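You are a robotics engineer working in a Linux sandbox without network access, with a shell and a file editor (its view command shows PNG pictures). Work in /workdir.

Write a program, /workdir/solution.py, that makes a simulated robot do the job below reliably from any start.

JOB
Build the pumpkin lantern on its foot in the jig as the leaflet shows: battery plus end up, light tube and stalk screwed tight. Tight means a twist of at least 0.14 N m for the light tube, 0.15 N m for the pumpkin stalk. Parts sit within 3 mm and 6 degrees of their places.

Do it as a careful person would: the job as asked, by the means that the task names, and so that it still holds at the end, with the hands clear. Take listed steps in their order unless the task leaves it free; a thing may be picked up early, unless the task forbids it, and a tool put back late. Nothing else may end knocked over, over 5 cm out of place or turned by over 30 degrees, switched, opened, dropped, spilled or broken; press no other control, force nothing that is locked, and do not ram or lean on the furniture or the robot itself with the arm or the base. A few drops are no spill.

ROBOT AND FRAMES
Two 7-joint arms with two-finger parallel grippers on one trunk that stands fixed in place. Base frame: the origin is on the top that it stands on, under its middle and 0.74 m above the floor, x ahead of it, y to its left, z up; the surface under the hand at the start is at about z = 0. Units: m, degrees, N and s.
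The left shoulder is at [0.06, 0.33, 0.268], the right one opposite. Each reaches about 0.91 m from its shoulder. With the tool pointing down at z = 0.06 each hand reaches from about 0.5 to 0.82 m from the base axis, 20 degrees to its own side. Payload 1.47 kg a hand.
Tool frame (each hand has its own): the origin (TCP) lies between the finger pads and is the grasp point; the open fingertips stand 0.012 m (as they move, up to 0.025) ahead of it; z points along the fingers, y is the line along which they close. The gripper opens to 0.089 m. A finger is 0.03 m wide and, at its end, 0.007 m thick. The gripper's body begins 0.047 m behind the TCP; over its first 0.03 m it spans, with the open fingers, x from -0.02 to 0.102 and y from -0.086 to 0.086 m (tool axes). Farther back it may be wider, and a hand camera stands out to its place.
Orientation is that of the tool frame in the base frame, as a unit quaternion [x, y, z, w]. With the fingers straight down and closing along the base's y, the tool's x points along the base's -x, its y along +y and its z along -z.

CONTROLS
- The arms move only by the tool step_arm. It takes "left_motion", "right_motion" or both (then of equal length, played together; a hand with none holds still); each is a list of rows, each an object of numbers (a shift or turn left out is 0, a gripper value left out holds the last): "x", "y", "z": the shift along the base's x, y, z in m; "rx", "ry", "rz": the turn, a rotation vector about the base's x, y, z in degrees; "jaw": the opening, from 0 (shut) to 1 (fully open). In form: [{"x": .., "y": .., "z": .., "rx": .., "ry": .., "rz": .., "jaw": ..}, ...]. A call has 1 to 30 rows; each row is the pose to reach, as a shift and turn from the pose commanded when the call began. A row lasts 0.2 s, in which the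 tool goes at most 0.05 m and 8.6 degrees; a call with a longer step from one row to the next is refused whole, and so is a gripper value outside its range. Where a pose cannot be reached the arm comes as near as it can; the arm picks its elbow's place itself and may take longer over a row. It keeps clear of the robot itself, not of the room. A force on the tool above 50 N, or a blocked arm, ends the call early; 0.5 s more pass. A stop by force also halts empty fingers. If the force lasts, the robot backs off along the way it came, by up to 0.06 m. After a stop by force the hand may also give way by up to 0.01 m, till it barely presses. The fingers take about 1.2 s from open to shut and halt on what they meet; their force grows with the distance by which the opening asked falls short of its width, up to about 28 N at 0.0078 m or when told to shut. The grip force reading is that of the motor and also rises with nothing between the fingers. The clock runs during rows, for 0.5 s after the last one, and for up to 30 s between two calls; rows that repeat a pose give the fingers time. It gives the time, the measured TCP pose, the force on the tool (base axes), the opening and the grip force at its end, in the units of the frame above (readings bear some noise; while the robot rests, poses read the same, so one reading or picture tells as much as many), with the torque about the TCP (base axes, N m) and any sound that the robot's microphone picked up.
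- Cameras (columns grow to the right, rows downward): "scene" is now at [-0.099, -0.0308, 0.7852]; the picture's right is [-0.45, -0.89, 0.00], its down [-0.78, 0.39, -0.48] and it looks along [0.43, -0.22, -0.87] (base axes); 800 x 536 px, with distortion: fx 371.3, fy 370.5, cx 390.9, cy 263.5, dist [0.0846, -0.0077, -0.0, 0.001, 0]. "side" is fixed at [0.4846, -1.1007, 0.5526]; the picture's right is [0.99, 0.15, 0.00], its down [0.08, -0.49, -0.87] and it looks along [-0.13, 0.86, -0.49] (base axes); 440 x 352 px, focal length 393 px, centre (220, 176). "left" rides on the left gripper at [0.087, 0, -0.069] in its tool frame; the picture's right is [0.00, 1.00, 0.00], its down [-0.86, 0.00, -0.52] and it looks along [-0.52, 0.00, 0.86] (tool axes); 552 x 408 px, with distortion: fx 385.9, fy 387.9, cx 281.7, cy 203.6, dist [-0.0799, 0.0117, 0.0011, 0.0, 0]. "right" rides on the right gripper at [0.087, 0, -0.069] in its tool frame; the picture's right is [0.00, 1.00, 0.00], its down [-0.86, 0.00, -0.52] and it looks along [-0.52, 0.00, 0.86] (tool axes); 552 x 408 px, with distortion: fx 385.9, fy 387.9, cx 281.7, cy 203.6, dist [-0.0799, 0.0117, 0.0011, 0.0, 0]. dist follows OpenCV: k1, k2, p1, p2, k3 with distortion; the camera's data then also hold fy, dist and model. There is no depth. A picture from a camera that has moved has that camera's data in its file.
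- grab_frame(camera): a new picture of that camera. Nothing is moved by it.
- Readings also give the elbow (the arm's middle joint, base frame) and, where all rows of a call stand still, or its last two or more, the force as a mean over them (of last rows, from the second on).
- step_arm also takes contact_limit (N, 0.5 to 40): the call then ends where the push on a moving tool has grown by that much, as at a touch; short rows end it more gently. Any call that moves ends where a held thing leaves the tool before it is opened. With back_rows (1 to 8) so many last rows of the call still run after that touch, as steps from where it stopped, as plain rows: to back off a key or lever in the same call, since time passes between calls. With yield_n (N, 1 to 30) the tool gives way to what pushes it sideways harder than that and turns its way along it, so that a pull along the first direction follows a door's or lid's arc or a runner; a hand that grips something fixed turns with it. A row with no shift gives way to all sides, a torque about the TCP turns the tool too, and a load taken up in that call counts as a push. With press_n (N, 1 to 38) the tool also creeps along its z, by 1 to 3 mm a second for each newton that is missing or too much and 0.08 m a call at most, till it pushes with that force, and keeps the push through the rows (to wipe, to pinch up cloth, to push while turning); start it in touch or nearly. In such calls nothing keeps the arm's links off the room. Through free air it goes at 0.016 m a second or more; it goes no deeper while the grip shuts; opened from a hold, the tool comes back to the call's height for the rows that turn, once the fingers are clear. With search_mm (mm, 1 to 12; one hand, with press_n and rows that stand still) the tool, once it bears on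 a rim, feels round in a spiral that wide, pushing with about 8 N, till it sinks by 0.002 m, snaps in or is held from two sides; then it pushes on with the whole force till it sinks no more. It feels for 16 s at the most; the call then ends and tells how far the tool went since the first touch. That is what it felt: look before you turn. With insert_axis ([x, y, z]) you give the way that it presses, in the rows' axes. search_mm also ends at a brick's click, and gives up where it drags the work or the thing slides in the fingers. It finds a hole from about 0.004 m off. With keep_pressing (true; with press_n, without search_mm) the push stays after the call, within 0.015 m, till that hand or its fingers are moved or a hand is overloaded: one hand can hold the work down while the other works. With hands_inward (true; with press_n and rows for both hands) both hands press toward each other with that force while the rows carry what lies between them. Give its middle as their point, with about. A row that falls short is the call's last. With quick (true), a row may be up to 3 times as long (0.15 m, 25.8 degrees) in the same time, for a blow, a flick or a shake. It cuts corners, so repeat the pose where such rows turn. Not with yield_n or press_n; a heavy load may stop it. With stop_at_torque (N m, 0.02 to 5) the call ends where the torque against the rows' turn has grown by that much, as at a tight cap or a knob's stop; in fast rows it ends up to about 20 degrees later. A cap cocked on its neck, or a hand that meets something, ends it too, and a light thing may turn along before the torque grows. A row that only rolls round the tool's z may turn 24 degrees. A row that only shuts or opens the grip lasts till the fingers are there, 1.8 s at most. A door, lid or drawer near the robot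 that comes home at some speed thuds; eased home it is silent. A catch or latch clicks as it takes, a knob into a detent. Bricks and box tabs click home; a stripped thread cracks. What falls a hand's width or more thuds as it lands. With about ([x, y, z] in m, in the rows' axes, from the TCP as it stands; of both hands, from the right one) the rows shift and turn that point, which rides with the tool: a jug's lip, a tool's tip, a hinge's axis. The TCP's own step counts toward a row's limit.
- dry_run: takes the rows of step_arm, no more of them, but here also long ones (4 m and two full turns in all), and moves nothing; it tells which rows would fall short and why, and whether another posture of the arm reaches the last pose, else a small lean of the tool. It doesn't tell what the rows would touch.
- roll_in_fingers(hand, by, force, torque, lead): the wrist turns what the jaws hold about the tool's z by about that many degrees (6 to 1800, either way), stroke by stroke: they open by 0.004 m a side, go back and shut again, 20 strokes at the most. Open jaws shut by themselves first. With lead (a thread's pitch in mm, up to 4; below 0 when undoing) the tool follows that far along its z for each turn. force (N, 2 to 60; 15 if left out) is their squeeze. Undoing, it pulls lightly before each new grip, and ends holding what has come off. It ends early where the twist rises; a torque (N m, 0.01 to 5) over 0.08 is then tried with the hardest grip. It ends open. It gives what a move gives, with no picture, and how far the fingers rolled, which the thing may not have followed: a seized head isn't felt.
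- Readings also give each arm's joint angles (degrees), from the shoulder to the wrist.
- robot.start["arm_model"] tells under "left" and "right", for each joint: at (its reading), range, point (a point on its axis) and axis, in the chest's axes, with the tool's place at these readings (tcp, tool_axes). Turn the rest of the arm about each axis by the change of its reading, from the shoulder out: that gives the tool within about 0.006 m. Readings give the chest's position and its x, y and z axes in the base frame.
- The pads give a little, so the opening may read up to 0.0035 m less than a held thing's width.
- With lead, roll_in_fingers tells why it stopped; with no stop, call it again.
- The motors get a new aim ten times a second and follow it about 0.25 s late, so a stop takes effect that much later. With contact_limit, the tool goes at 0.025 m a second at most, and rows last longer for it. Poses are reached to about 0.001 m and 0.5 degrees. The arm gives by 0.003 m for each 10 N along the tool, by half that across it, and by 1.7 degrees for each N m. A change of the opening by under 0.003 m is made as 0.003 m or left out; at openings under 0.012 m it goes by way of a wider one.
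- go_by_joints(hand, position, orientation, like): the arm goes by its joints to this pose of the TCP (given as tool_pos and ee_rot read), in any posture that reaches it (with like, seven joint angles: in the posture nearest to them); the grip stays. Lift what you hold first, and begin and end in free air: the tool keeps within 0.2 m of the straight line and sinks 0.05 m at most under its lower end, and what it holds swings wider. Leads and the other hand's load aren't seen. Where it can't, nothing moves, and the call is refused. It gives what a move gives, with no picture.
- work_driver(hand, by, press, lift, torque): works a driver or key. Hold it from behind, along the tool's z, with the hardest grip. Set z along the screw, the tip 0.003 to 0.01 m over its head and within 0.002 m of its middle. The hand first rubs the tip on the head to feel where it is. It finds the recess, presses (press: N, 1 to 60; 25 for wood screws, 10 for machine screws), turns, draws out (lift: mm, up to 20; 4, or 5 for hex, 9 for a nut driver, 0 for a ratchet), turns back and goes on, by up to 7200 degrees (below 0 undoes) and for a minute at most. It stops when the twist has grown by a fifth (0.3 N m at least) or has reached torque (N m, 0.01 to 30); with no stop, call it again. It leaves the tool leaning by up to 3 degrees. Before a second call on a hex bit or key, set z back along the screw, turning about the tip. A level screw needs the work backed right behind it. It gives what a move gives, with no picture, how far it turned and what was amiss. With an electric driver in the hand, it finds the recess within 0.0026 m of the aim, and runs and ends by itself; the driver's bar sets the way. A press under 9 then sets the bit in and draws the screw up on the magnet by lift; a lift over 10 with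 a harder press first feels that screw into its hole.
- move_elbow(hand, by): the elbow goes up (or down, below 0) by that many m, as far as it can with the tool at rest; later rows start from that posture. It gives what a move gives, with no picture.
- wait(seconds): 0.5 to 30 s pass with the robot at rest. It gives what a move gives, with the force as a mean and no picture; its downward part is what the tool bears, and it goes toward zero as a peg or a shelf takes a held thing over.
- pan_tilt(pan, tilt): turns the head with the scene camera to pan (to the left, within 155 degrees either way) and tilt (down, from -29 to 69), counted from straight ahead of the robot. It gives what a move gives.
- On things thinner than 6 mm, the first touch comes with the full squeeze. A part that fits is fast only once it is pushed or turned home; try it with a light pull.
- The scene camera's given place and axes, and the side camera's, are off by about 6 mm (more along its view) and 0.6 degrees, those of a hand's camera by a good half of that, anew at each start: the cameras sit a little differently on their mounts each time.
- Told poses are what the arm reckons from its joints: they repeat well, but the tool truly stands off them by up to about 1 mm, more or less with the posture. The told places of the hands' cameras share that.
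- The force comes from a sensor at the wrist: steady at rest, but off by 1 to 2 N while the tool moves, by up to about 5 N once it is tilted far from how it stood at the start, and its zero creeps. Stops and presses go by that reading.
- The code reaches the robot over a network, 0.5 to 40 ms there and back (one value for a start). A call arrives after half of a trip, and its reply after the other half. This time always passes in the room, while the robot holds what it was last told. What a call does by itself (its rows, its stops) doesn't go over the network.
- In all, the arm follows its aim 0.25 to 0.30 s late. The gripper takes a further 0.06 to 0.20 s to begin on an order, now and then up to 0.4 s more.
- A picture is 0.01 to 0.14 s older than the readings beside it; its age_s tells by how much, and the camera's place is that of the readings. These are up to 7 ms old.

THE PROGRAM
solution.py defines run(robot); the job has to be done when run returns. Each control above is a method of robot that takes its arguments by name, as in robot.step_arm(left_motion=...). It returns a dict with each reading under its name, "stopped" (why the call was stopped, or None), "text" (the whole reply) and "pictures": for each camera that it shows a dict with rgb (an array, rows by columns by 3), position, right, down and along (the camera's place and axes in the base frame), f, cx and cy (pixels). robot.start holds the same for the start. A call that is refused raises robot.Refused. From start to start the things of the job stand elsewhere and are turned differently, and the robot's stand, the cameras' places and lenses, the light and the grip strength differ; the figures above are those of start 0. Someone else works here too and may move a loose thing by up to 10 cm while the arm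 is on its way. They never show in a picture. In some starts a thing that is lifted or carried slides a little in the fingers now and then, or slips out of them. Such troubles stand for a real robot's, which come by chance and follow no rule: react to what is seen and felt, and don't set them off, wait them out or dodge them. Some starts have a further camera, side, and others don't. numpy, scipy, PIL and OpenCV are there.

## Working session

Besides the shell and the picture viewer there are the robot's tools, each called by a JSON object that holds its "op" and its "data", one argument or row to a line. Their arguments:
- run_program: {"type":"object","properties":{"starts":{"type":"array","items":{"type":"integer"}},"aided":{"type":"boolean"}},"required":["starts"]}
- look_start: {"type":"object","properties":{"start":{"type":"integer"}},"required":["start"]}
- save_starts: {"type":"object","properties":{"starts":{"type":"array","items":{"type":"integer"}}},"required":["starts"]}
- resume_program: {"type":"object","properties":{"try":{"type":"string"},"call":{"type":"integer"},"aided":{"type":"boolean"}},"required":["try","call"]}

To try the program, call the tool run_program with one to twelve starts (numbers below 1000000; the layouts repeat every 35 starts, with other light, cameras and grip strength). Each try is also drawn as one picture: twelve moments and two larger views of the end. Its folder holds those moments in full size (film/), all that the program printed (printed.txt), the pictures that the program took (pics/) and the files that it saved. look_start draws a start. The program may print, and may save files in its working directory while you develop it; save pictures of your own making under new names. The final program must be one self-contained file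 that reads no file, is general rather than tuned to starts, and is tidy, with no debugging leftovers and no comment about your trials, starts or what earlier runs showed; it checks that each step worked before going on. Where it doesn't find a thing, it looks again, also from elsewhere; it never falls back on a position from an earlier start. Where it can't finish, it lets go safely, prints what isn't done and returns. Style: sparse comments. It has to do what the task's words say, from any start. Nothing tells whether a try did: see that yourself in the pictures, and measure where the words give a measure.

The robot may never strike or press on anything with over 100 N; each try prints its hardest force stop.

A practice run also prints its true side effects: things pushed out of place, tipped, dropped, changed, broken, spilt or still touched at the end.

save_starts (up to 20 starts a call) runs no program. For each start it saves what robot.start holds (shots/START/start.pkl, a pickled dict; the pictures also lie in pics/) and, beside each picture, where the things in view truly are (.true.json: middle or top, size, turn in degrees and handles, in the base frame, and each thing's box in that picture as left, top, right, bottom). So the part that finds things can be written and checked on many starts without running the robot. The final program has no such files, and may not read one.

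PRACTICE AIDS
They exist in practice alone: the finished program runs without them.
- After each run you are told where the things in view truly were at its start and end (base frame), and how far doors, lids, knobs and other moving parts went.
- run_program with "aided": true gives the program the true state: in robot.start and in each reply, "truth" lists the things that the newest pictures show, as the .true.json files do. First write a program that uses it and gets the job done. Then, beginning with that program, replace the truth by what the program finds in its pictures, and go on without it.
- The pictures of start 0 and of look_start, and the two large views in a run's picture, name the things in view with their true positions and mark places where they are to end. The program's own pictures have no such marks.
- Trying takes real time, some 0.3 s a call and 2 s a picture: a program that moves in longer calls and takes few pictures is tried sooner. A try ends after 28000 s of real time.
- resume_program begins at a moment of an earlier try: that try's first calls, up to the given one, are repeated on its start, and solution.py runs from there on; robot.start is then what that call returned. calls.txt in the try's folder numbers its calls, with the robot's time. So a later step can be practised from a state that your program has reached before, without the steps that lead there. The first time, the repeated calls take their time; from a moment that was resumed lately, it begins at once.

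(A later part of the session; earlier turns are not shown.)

View /tmp/a.png

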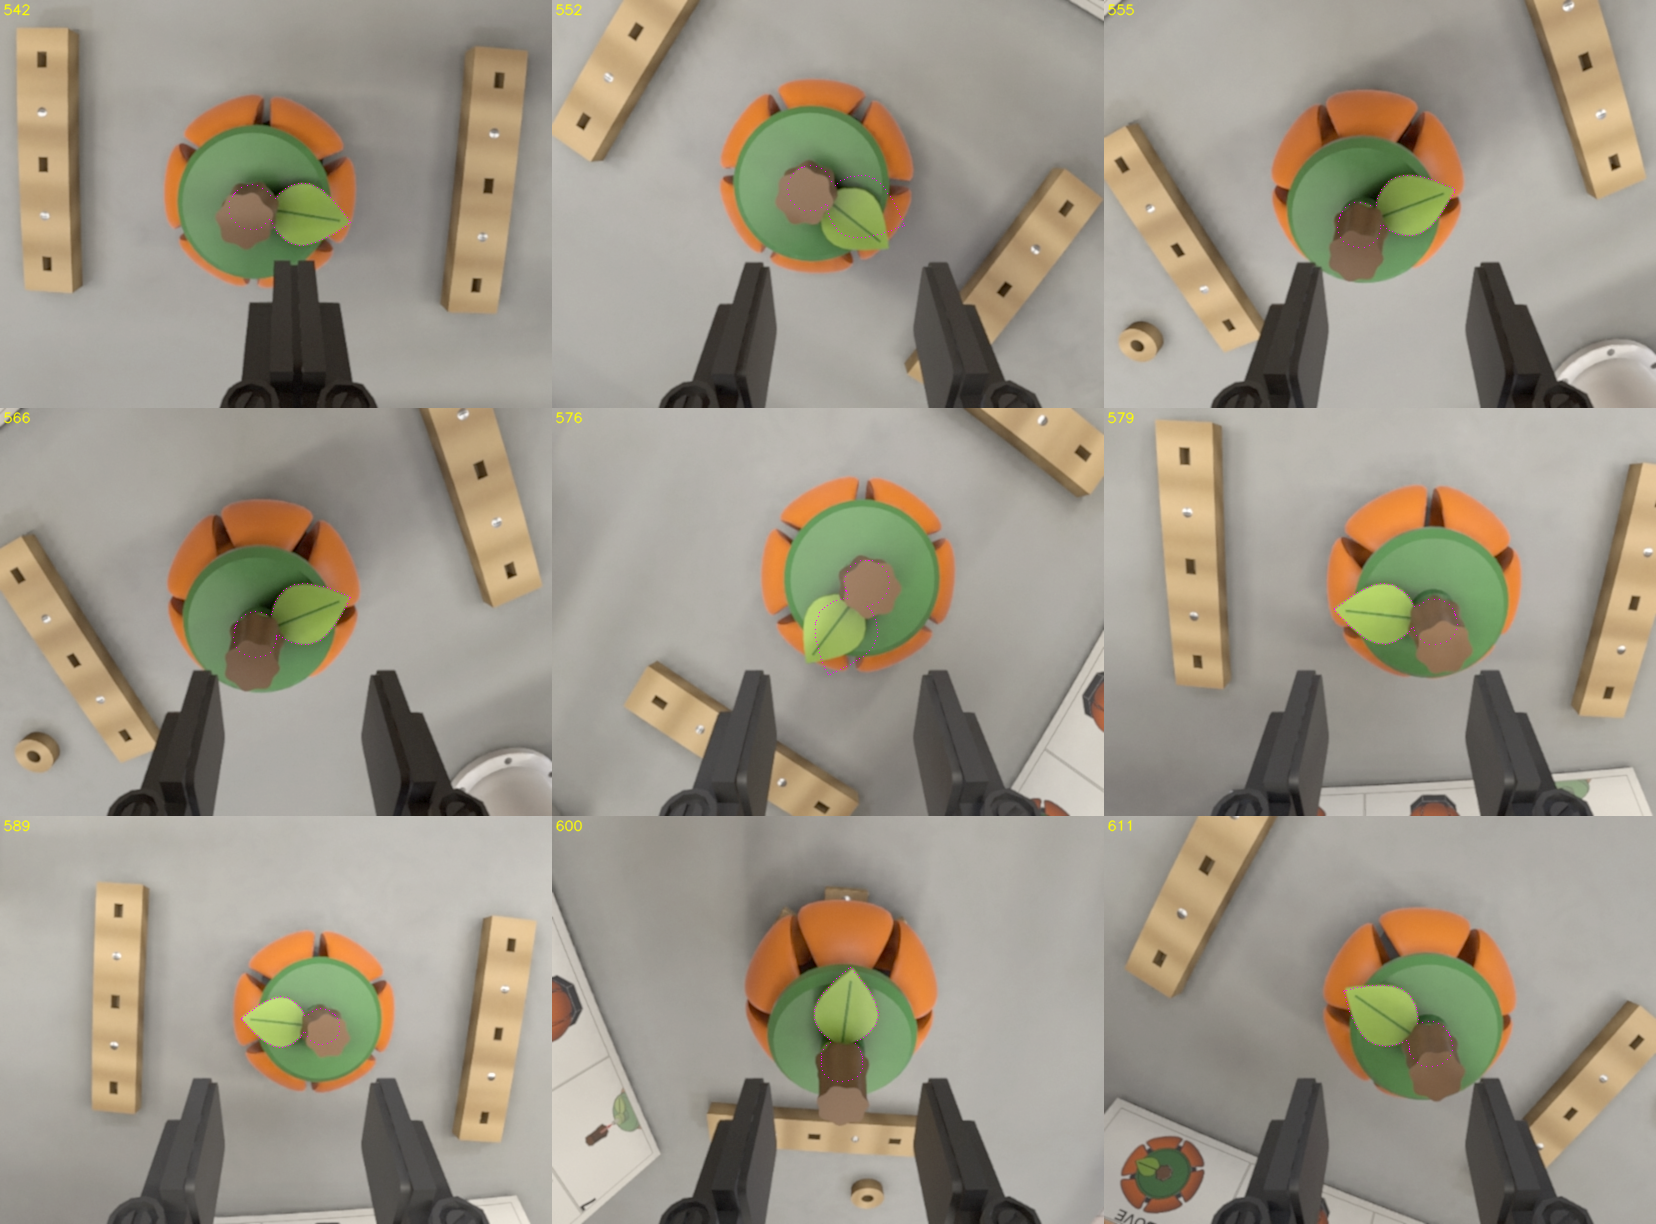

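```bash
cd /workdir/dev; wc -l *.py; cat i_job.py
```

```text
   132 a_geom.py
   276 b_arm.py
    16 build.py
   122 c_fit.py
   222 d_see.py
     9 data.py
    55 dbg_tail.py
     9 devkit.py
    32 drive.py
   295 e_parts.py
     9 ed.py
    20 ex.py
   188 f_rig.py
    50 fit_fingers.py
    58 fit_lobe.py
    61 fit_parts.py
    44 fit_rest.py
   311 g_scene.py
   552 h_hands.py
   343 i_job.py
     5 last.py
    11 mont.py
    51 off.py
    46 stress.py
    14 t_cal.py
    57 t_chain.py
    32 t_col.py
    28 t_cover.py
    20 t_det.py
    18 t_dim.py
    19 t_fp.py
    13 t_ik.py
    17 t_kin.py
    19 t_lf.py
    19 t_ov.py
    27 t_ov2.py
    15 t_plan.py
    12 t_scene.py
     6 truth.py
    15 v_dist.py
     8 v_last.py
    17 v_log.py
    14 v_miss.py
    10 v_parts.py
    14 v_post.py
    11 v_tmp.py
    13 v_tmp2.py
    46 world.py
  3381 total
from h_hands import *
#<<<


# ---------------------------------------------------------------- the lantern

ORDER = (BATTERY, TUBE, LOBE, CROWN, LEAF, STALK)
# The height of each part's origin over the foot's underside where it meets a rim, and where it sits.
MEETS = {BATTERY: 0.032, TUBE: 0.032, LOBE: 0.074, CROWN: 0.152, LEAF: 0.152, STALK: 0.152}
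SITS = {BATTERY: 0.004, TUBE: 0.0185, LOBE: 0.06, CROWN: 0.107, LEAF: 0.1313, STALK: 0.1393}
# Pitch and length of each thread in mm, and the twist to tighten it with in N m.
THREADS = {TUBE: (2.0, 6.0, 0.21), STALK: (1.25, 7.1, 0.22)}
# The last twist. The tube's is the firmer, so that the stalk does not turn it on.
FIRM = {TUBE: 0.26, STALK: 0.22}
# The stalk takes the leaf along by about so many degrees.
LEAF_DRAG = 4.5
BLADE = [Grasp([31, 0, -4], -EZ, side * EX, 32) for side in (1, -1)]


class Job(Hands):
    """Puts the parts on the foot in the leaflet's order."""

    ready, unsure = False, None

    def placed(self, kind):
        return [t for t in self.things if t.kind is kind and t.placed]

    def due(self):
        return [kind for kind in ORDER if len(self.placed(kind)) < kind.count]

    def places(self, hand, kind, flipped=False):
        """The poses in which the next part of this kind may sit."""
        foot = self.foot[hand] @ flat(0, 0, 0, SITS[kind])
        if kind is not LOBE:
            return [foot @ flat(0, 0, a) for a in ([LEAF_DRAG] if kind is LEAF else range(0, 360, 30))]
        slots = [foot @ flat(0, 0, a) @ frame(SLOT_RADIUS * EX, turn(EX, 180 * flipped)) for a in range(0, 360, 60)]
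        return [T for T in slots if all(gap(T, t.pose)[0] > 0.015 for t in self.placed(LOBE))]

    def hover(self, hand):
        """Carries the part to free air over a place for it, and gives that place."""
        thing = self.held[hand]
        self.make_room(hand, self.foot[hand][:3, 3])
        near = self.space(hand, self.width(hand) + 0.006, None, ("foot", "wood"), margin=-0.001, floor=0.01)
        places = self.places(hand, thing.kind, thing.pose[2, 2] > 0)
        for _, i, q in self.ranked(hand, np.array(places) @ inv(thing.pose), near)[:30]:
            out = self.way_out(hand, places[i] @ inv(thing.pose), q, near, self.space(hand), [EZ])
            if out and self.travel(hand, *out):
                return places[i]
        raise Trouble(f"the {thing.kind.name} cannot be brought to its place")

    def bring(self, hand):
        """Lowers the part to just over its place, and gives that place."""
        thing = self.held[hand]
        kind, place, assumed = thing.kind, self.hover(hand), thing.pose
        self.examine(hand)
        if not serves(thing):
            raise Trouble(f"the {kind.name} has slid in the {hand} hand")
        if gap(assumed, thing.pose)[0] > 0.006:
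            place = self.hover(hand)
        held = self.tool(hand) @ thing.pose
        if kind not in (LOBE, LEAF):
            place = place @ flat(0, 0, bearing(place[:3, :3].T @ held[:3, 0]))
        goal = place @ inv(thing.pose)
        self.line(hand, shifted(goal, (held[2, 3] - place[2, 3]) * EZ))
        if self.line(hand, shifted(goal, (MEETS[kind] - SITS[kind] + 0.006) * EZ), 0.005, contact_limit=5)["stopped"]:
            self.say(hand, "early", place)  # DBG
            raise Trouble(f"the {kind.name} met something above its place")
        return place

    def insert(self, hand, place):
        """Lowers the part till it sits or meets its thread, and feels for the way where it bears on a rim."""
        kind = self.held[hand].kind
        goal = shifted(place @ inv(self.held[hand].pose), THREADS.get(kind, (0, 0))[1] / 1000 * EZ)
        rim = MEETS[kind] - SITS[kind]
        for k in range(9 if kind is LOBE else 4):
            if k > 1 and kind is LOBE and self.tool(hand)[2, 3] - goal[2, 3] > rim / 2:
                aside = 0.001 * np.sqrt(k - 1) * heading(137.5 * k)
                self.line(hand, shifted(goal, aside + (rim + 0.002) * EZ), 0.003)
            elif k % 2 and kind is not LOBE:
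                self.call("step_arm", **{hand + "_motion": [{"z": 0}] * 5}, press_n=8, search_mm=3 + k, insert_axis=[0, 0, -1])
                self.say(hand, "felt", place)  # DBG
            deep = frame([*self.tool(hand)[:2, 3], goal[2, 3] - 0.008], goal[:3, :3])
            reply = self.line(hand, deep, 0.004, contact_limit=10 if kind is LOBE and k < 2 else 7)
            self.say(hand, "down", place)  # DBG
            short = self.tool(hand)[2, 3] - goal[2, 3]
            if not reply["stopped"] and self.force(hand)[2] < 3:
                raise Trouble(f"the {kind.name} met nothing at its place")
            if short < 0.003 or kind is TUBE and k == 1 and short < rim:
                return
        raise Trouble(f"the {kind.name} does not go into its place")

    def say(self, hand, what, place=None):  # DBG
        base = self.foot[hand] if place is None else place  # DBG
        p = (inv(base) @ self.tool(hand) @ (self.held[hand].pose if self.held[hand] else np.eye(4)))[:3, 3]  # DBG
        extra = [l[:110] for l in self.state["text"].split("\n") if not l.startswith(("left", "right", "chest", "head", "t:", "stopped", "truth"))]  # DBG
        log(what, hand, p * 1000, "F", self.force(hand), "M", np.array(self.state[hand + "_moment"]), self.width(hand), bool(self.state["stopped"]), extra)  # DBG

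    def roll(self, hand, kind, degrees, firmness=1.0):
        """Turns a threaded part by up to so many degrees, below 0 to undo it; gives why it stopped before."""
        pitch, _, torque = THREADS[kind]
        sense, left = int(np.sign(degrees)), abs(degrees)
        while left > 30:
            reply = self.call("roll_in_fingers", hand=hand, by=sense * min(1800, left), force=20,
                              torque=firmness * torque, lead=sense * pitch)
            self.say(hand, "roll")  # DBG
            if reply["stopped"]:
                return reply["stopped"]
            left -= max(abs(reply["fingers rolled"]), 180)
        return ""

    def tighten(self, hand, thing):
        """Gives a part its last degrees slowly, since a fast stop springs back; gives the highest twist."""
        def spin(degrees, rows):
            self.call("step_arm", **{hand + "_motion": [{"rz": degrees * min(k / max(rows - 2, 1), 1)} for k in range(1, rows + 1)]})
            return self.state[hand + "_moment"][2]

        self.jaw(hand, thing.grasp.width + 0.014)
        wrist = np.degrees(self.joints(hand)[6]) * self.arms[hand].spin[6] @ self.arms[hand].rest[:3, 2]
        zero, most = spin(np.clip(wrist - 100, 0, 70), 11), 0.0
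        self.jaw(hand, 0)
        for _ in range(80):
            most = max(most, spin(-0.6, 3) - zero)
            log("tighten", self.state[hand + "_moment"][2] - zero, round(np.degrees(self.joints(hand)[6])))  # DBG
            if most > FIRM[thing.kind]:
                break
        self.jaw(hand, thing.grasp.width + 0.012)
        return most

    def feel_top(self, hand, top):
        """By how much the shut fingertips find the top of the lantern higher than this point."""
        R = self.tool(hand)[:3, :3]
        goal = frame(top + finger_reach(0) * EZ, axes(-EZ, R[:, 0]))
        self.line(hand, shifted(self.tool(hand), (goal[2, 3] + 0.016 - self.tool(hand)[2, 3]) * EZ), 0.015)
        self.jaw(hand, 0)
        self.line(hand, shifted(goal, -0.005 * EZ), 0.004, contact_limit=3)
        return self.tool(hand)[2, 3] - goal[2, 3]

    def screw(self, hand, place):
        """Screws the part tight and feels that it is down; else takes it off again."""
        thing = self.held[hand]
        kind, here = thing.kind, self.tool(hand)
        pitch, length, _ = THREADS[kind]
        degrees = 360 * int(length / pitch + 3)
        start = here @ thing.pose
        coaxial = frame([*start[:2, 3], start[2, 3] + thing.grasp.pose[2, 3]], axes(-EZ, here[:3, 0]))
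        self.held[hand] = None
        if gap(here, coaxial)[0] > 0.002 or gap(here, coaxial)[1] > 2:
            log("recentre", gap(here, coaxial))  # DBG
            self.jaw(hand, thing.grasp.width + 0.008)
            self.line(hand, coaxial, 0.002)
        thing.pose, thing.placed = place, True
        self.things.append(thing)
        self.unsure = f"the {kind.name} is caught on its thread"
        tight = "rose to the torque" in self.roll(hand, kind, degrees)
        tight = tight and self.tighten(hand, thing) > THREADS[kind][2] - 0.04
        grip = self.tool(hand)
        proud = self.feel_top(hand, apply(place, kind.shape.vertices[:, 2].max() * EZ))
        log("proud", proud * 1000, tight)  # DBG
        self.line(hand, shifted(self.tool(hand), 0.01 * EZ))
        if tight and abs(proud) < 0.0025:
            self.unsure = None
            return
        if proud > -0.004:
            self.jaw(hand, thing.grasp.width + 0.012)
            self.line(hand, grip, 0.005, contact_limit=6)
            if "come off" not in self.roll(hand, kind, -degrees - 720, 2.0):
                raise Trouble(self.unsure)
            thing.pose, thing.placed, self.held[hand] = inv(coaxial) @ start, False, thing
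        self.things.remove(thing)
        self.unsure = None
        raise Trouble(f"the {kind.name} did not screw down")

    def review(self, hand):
        """Looks at the lantern, and strikes off the parts that do not show in their places."""
        parts = [t for t in self.things if t.placed]
        top = apply(self.foot[hand], 0.6 * max(SITS[t.kind] for t in parts) * EZ)
        tree = {t: cKDTree(np.vstack([apply(u.pose, u.kind.points) for u in parts if u is not t] + [self.solids["foot"]])) for t in parts}
        out, doubtful = bearing(top - self.arms[hand].shoulder), [t for t in parts if t.kind not in THREADS]
        for azimuth in (0, 120, 240):
            pic = self.view(hand, top, [(d, out + azimuth + a, s, abs(a) / 60 + abs(s - 20) / 20 + 5 * d)
                                        for d in (0.26, 0.32) for a in range(-180, 180, 30) for s in (12, 20, 30)])
            if pic is None:
                break
            shares = {t: self.showing(pic, t, tree[t]) for t in doubtful}
            log("yaws", [(t["name"][-5:], t["yaw"]) for t in self.truth or [] if t["name"][-4:] in ("leaf", "foot", "tube")], round(bearing(self.foot[hand][:3, 0]), 1))  # DBG
            log("review", [(t.kind.name, round(float(s), 2)) for t, s in shares.items()])  # DBG
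            doubtful = [t for t in doubtful if shares[t] < 0.6]
            if not doubtful:
                return
        if pic:
            self.things = [t for t in self.things if t not in doubtful]
            raise Trouble("not in its place: " + ", ".join(t.kind.name for t in doubtful))

    @staticmethod
    def showing(pic, thing, others):
        """The share of a part's visible surface that has its colour; 1 if it is covered."""
        kind = thing.kind
        points, normals = apply(thing.pose, kind.points), kind.normals @ thing.pose[:3, :3].T
        toward, px = unit(pic.pose[:3, 3] - points), pic.project(points)
        sight = points + np.arange(0.002, 0.12, 0.003)[:, None, None] * toward
        clear = (((normals * toward).sum(1) > 0.25) & (others.query(sight, distance_upper_bound=0.005)[0].min(0) > 0.0035)
                 & pic.inside(px) & (sample(pic.hidden, px) == 0))
        right = np.concatenate([sample(soft(pic, name), px)[which & clear] for name, which in kind.colours(kind.points)])
        return right.mean() if len(right) > 8 else 1.0

    @staticmethod
    def sighted(kind, pics, place):
        """The part as the pictures show it near this place, where a leaf may point any way."""
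        if kind is LEAF:
            poses = [place @ flat(0, 0, a) for a in range(0, 360, 4)]
            place = poses[support(kind, pics, poses).argmax()]
        return fit(kind, pics, place, place, np.array([0.002, 0.002, 0.002, 0.03, 0.03, 0.1 if kind.symmetry else 1e-4]))

    def fell_in(self, kind, spot):
        """Looks whether a part that was lost at this spot has dropped into its place, and gives the hand that saw it there."""
        hand = self.by_shoulder(spot)[0]
        top = apply(self.foot[hand], (SITS[kind] + 0.03 * (kind is BATTERY)) * EZ)
        if kind in THREADS or kind is not self.due()[0] or np.linalg.norm((spot - top)[:2]) > 0.08:
            return None
        pics = [self.inspect(hand, top, bearing(top - spot))]
        pics.append(self.inspect(hand, top, bearing(pics[0].pose[:3, 2])))
        for place in self.places(hand, kind)[:6 if kind is LOBE else 1]:
            seen = self.sighted(kind, pics, place)
            log("fell", kind.name, f"q{seen.quality:.2f} s{seen.shown:.2f}", (seen.pose - place)[:3, 3] * 1000, angle(seen.pose[:3, 2], EZ), self.versus(seen))  # DBG
            if seen.quality > 0.55 and seen.shown > 0.25 and gap(seen.pose, place)[0] < 0.003 and angle(seen.pose[:3, 2], EZ) < 4:
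                seen.placed = True
                self.things = [t for t in self.things if t.kind is not kind or np.linalg.norm(t.centre() - seen.centre()) > 0.03]
                self.things.append(seen)
                self.lost = None
                return hand
        return None

    def descend(self, hand, tools, opening, skip):
        """Brings the open hand straight down to the best of these poses."""
        self.jaw(hand, opening)
        near = self.space(hand, opening, None, skip, margin=0.0, floor=0.01)
        for _, i, q in self.ranked(hand, tools, near)[:10]:
            out = self.way_out(hand, tools[i], q, near, self.space(hand), [EZ])
            if out and self.travel(hand, *out):
                return self.close_in(hand, tools[i], 4)
        raise Trouble(f"the {hand} hand cannot get to the top of the lantern")

    def align_leaf(self, hand, wanted, allowed):
        """Turns the leaf by its blade till it points so many degrees off the foot's x axis; tells whether it had to."""
        leaf, = self.placed(LEAF)
        place = self.foot[hand] @ flat(0, 0, wanted, SITS[LEAF])
        for k in range(9):
            pic = self.view(hand, apply(leaf.pose, 0.02 * EX), [
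                (d, bearing(leaf.pose[:3, 0]) + a, s, abs(abs(a) - 180) / 90 + s / 20 + 10 * d + self.rng.uniform(0, k))
                for d in (0.2, 0.25, 0.31) for a in range(-180, 180, 30) for s in (8, 18, 30)])
            if pic is None:
                break
            self.screen(pic, leaf)
            seen = self.sighted(LEAF, [pic], place)
            off = bearing(seen.pose[:3, :3].T @ place[:3, 0])
            log("align", f"q{seen.quality:.2f} s{seen.shown:.2f} off {off:.1f}", (seen.pose - place)[:3, 3] * 1000, [(t["name"][-5:], t["yaw"]) for t in self.truth or [] if t["name"][-4:] in ("leaf", "foot", "tube", "talk", "rown")], round(bearing(self.foot[hand][:3, 0]), 1))  # DBG
            if seen.quality < 0.5:
                continue
            leaf.pose = place @ flat(0, 0, -off)
            if abs(off) < allowed:
                return self.turned
            grasps = [shifted(leaf.pose @ g.pose, (seen.pose - place)[:3, 3] * [1, 1, 0]) for g in BLADE]
            self.descend(hand, grasps, 0.046, self.placed(LEAF) + self.placed(STALK))
            self.jaw(hand, 0.031)
            by, self.turned = float(np.clip(off, -45, 45)), True
            rows = int(abs(by) / 3) + 1
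            self.call("step_arm", **{hand + "_motion": [{"rz": by * min((n + 1) / rows, 1)} for n in range(rows + 2)]},
                      about=(seen.pose - self.tool(hand))[:3, 3].tolist())
            self.say(hand, "turned")  # DBG
            self.jaw(hand, 0.046)
            leaf.pose = leaf.pose @ flat(0, 0, by)
            self.withdraw(hand, self.placed(LEAF) + self.placed(STALK), back=False)
        raise Trouble("the leaf does not point the right way")

    def retighten(self, hand):
        stalk, = self.placed(STALK)
        tools = [frame(apply(stalk.pose, stalk.grasp.pose[2, 3] * EZ), axes(-EZ, heading(a))) for a in range(0, 360, 30)]
        self.descend(hand, tools, stalk.grasp.width + 0.014, [stalk])
        twist = self.tighten(hand, stalk)
        self.withdraw(hand, [stalk], back=False)
        return twist

    def add(self, kind):
        hand = self.lost and self.fell_in(*self.lost)
        if not hand:
            hand = self.fetch(kind)
            place = self.bring(hand)
            self.insert(hand, place)
            if kind in THREADS:
                self.screw(hand, place)
            else:
                thing = self.let_go(hand, 0.006)
                thing.pose, thing.placed = place, True
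            self.withdraw(hand, self.placed(kind), back=False)
        self.turned = False
        if kind is LEAF:
            self.align_leaf(hand, LEAF_DRAG, 3)
        if kind is STALK:
            self.align_leaf(hand, 7, 1.5)
            self.retighten(hand)
            self.align_leaf(hand, 0, 2)
            self.retighten(hand)
            self.align_leaf(hand, 0, 30)
        if kind is TUBE:
            self.remeasure_foot()
        elif kind not in self.due():
            self.review(hand)

    def recover(self):
        """Brings both hands back into free air."""
        for hand in sorted(HANDS, key=lambda h: self.held[h] is not None):
            if not self.held[hand] and self.state[hand + "_gripper_force"] > 5:
                self.jaw(hand, self.width(hand) + 0.012)
            if self.held[hand]:
                self.held[hand].misses += 1
            self.withdraw(hand, back=not self.held[hand])

    def prepare(self):
        self.settle()
        self.survey(lambda: all(sum(t.quality > k.least + 0.15 for t in self.loose(k)) >= k.count for k in KINDS), (5, 22))
        self.floor, self.ready = 0.075, True

    def build(self):
        failures = 0
        while self.due() and not self.unsure and failures < 14:
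            left = sum(not t.placed for t in self.things)  # DBG
            log("=== add", self.due()[0].name, left)  # DBG
            self.snapshot(None, None, True)  # DBG
            if self.attempt(self.add, self.due()[0]) if self.ready else self.attempt(self.prepare):
                failures = 0
            else:
                failures += 1
                self.attempt(self.recover)
        for hand in HANDS:
            if self.held[hand]:
                self.attempt(self.put_down, hand)
            self.attempt(self.make_room, OTHER[hand], self.foot.get(hand, frame(0.35 * EX))[:3, 3])
        undone = [self.unsure] * bool(self.unsure) + [f"the {kind.name} is not on" for kind in self.due()]
        print("Not done: " + "; ".join(undone) if undone else "The lantern is built.")


def run(robot):
    Job(robot).build()
```

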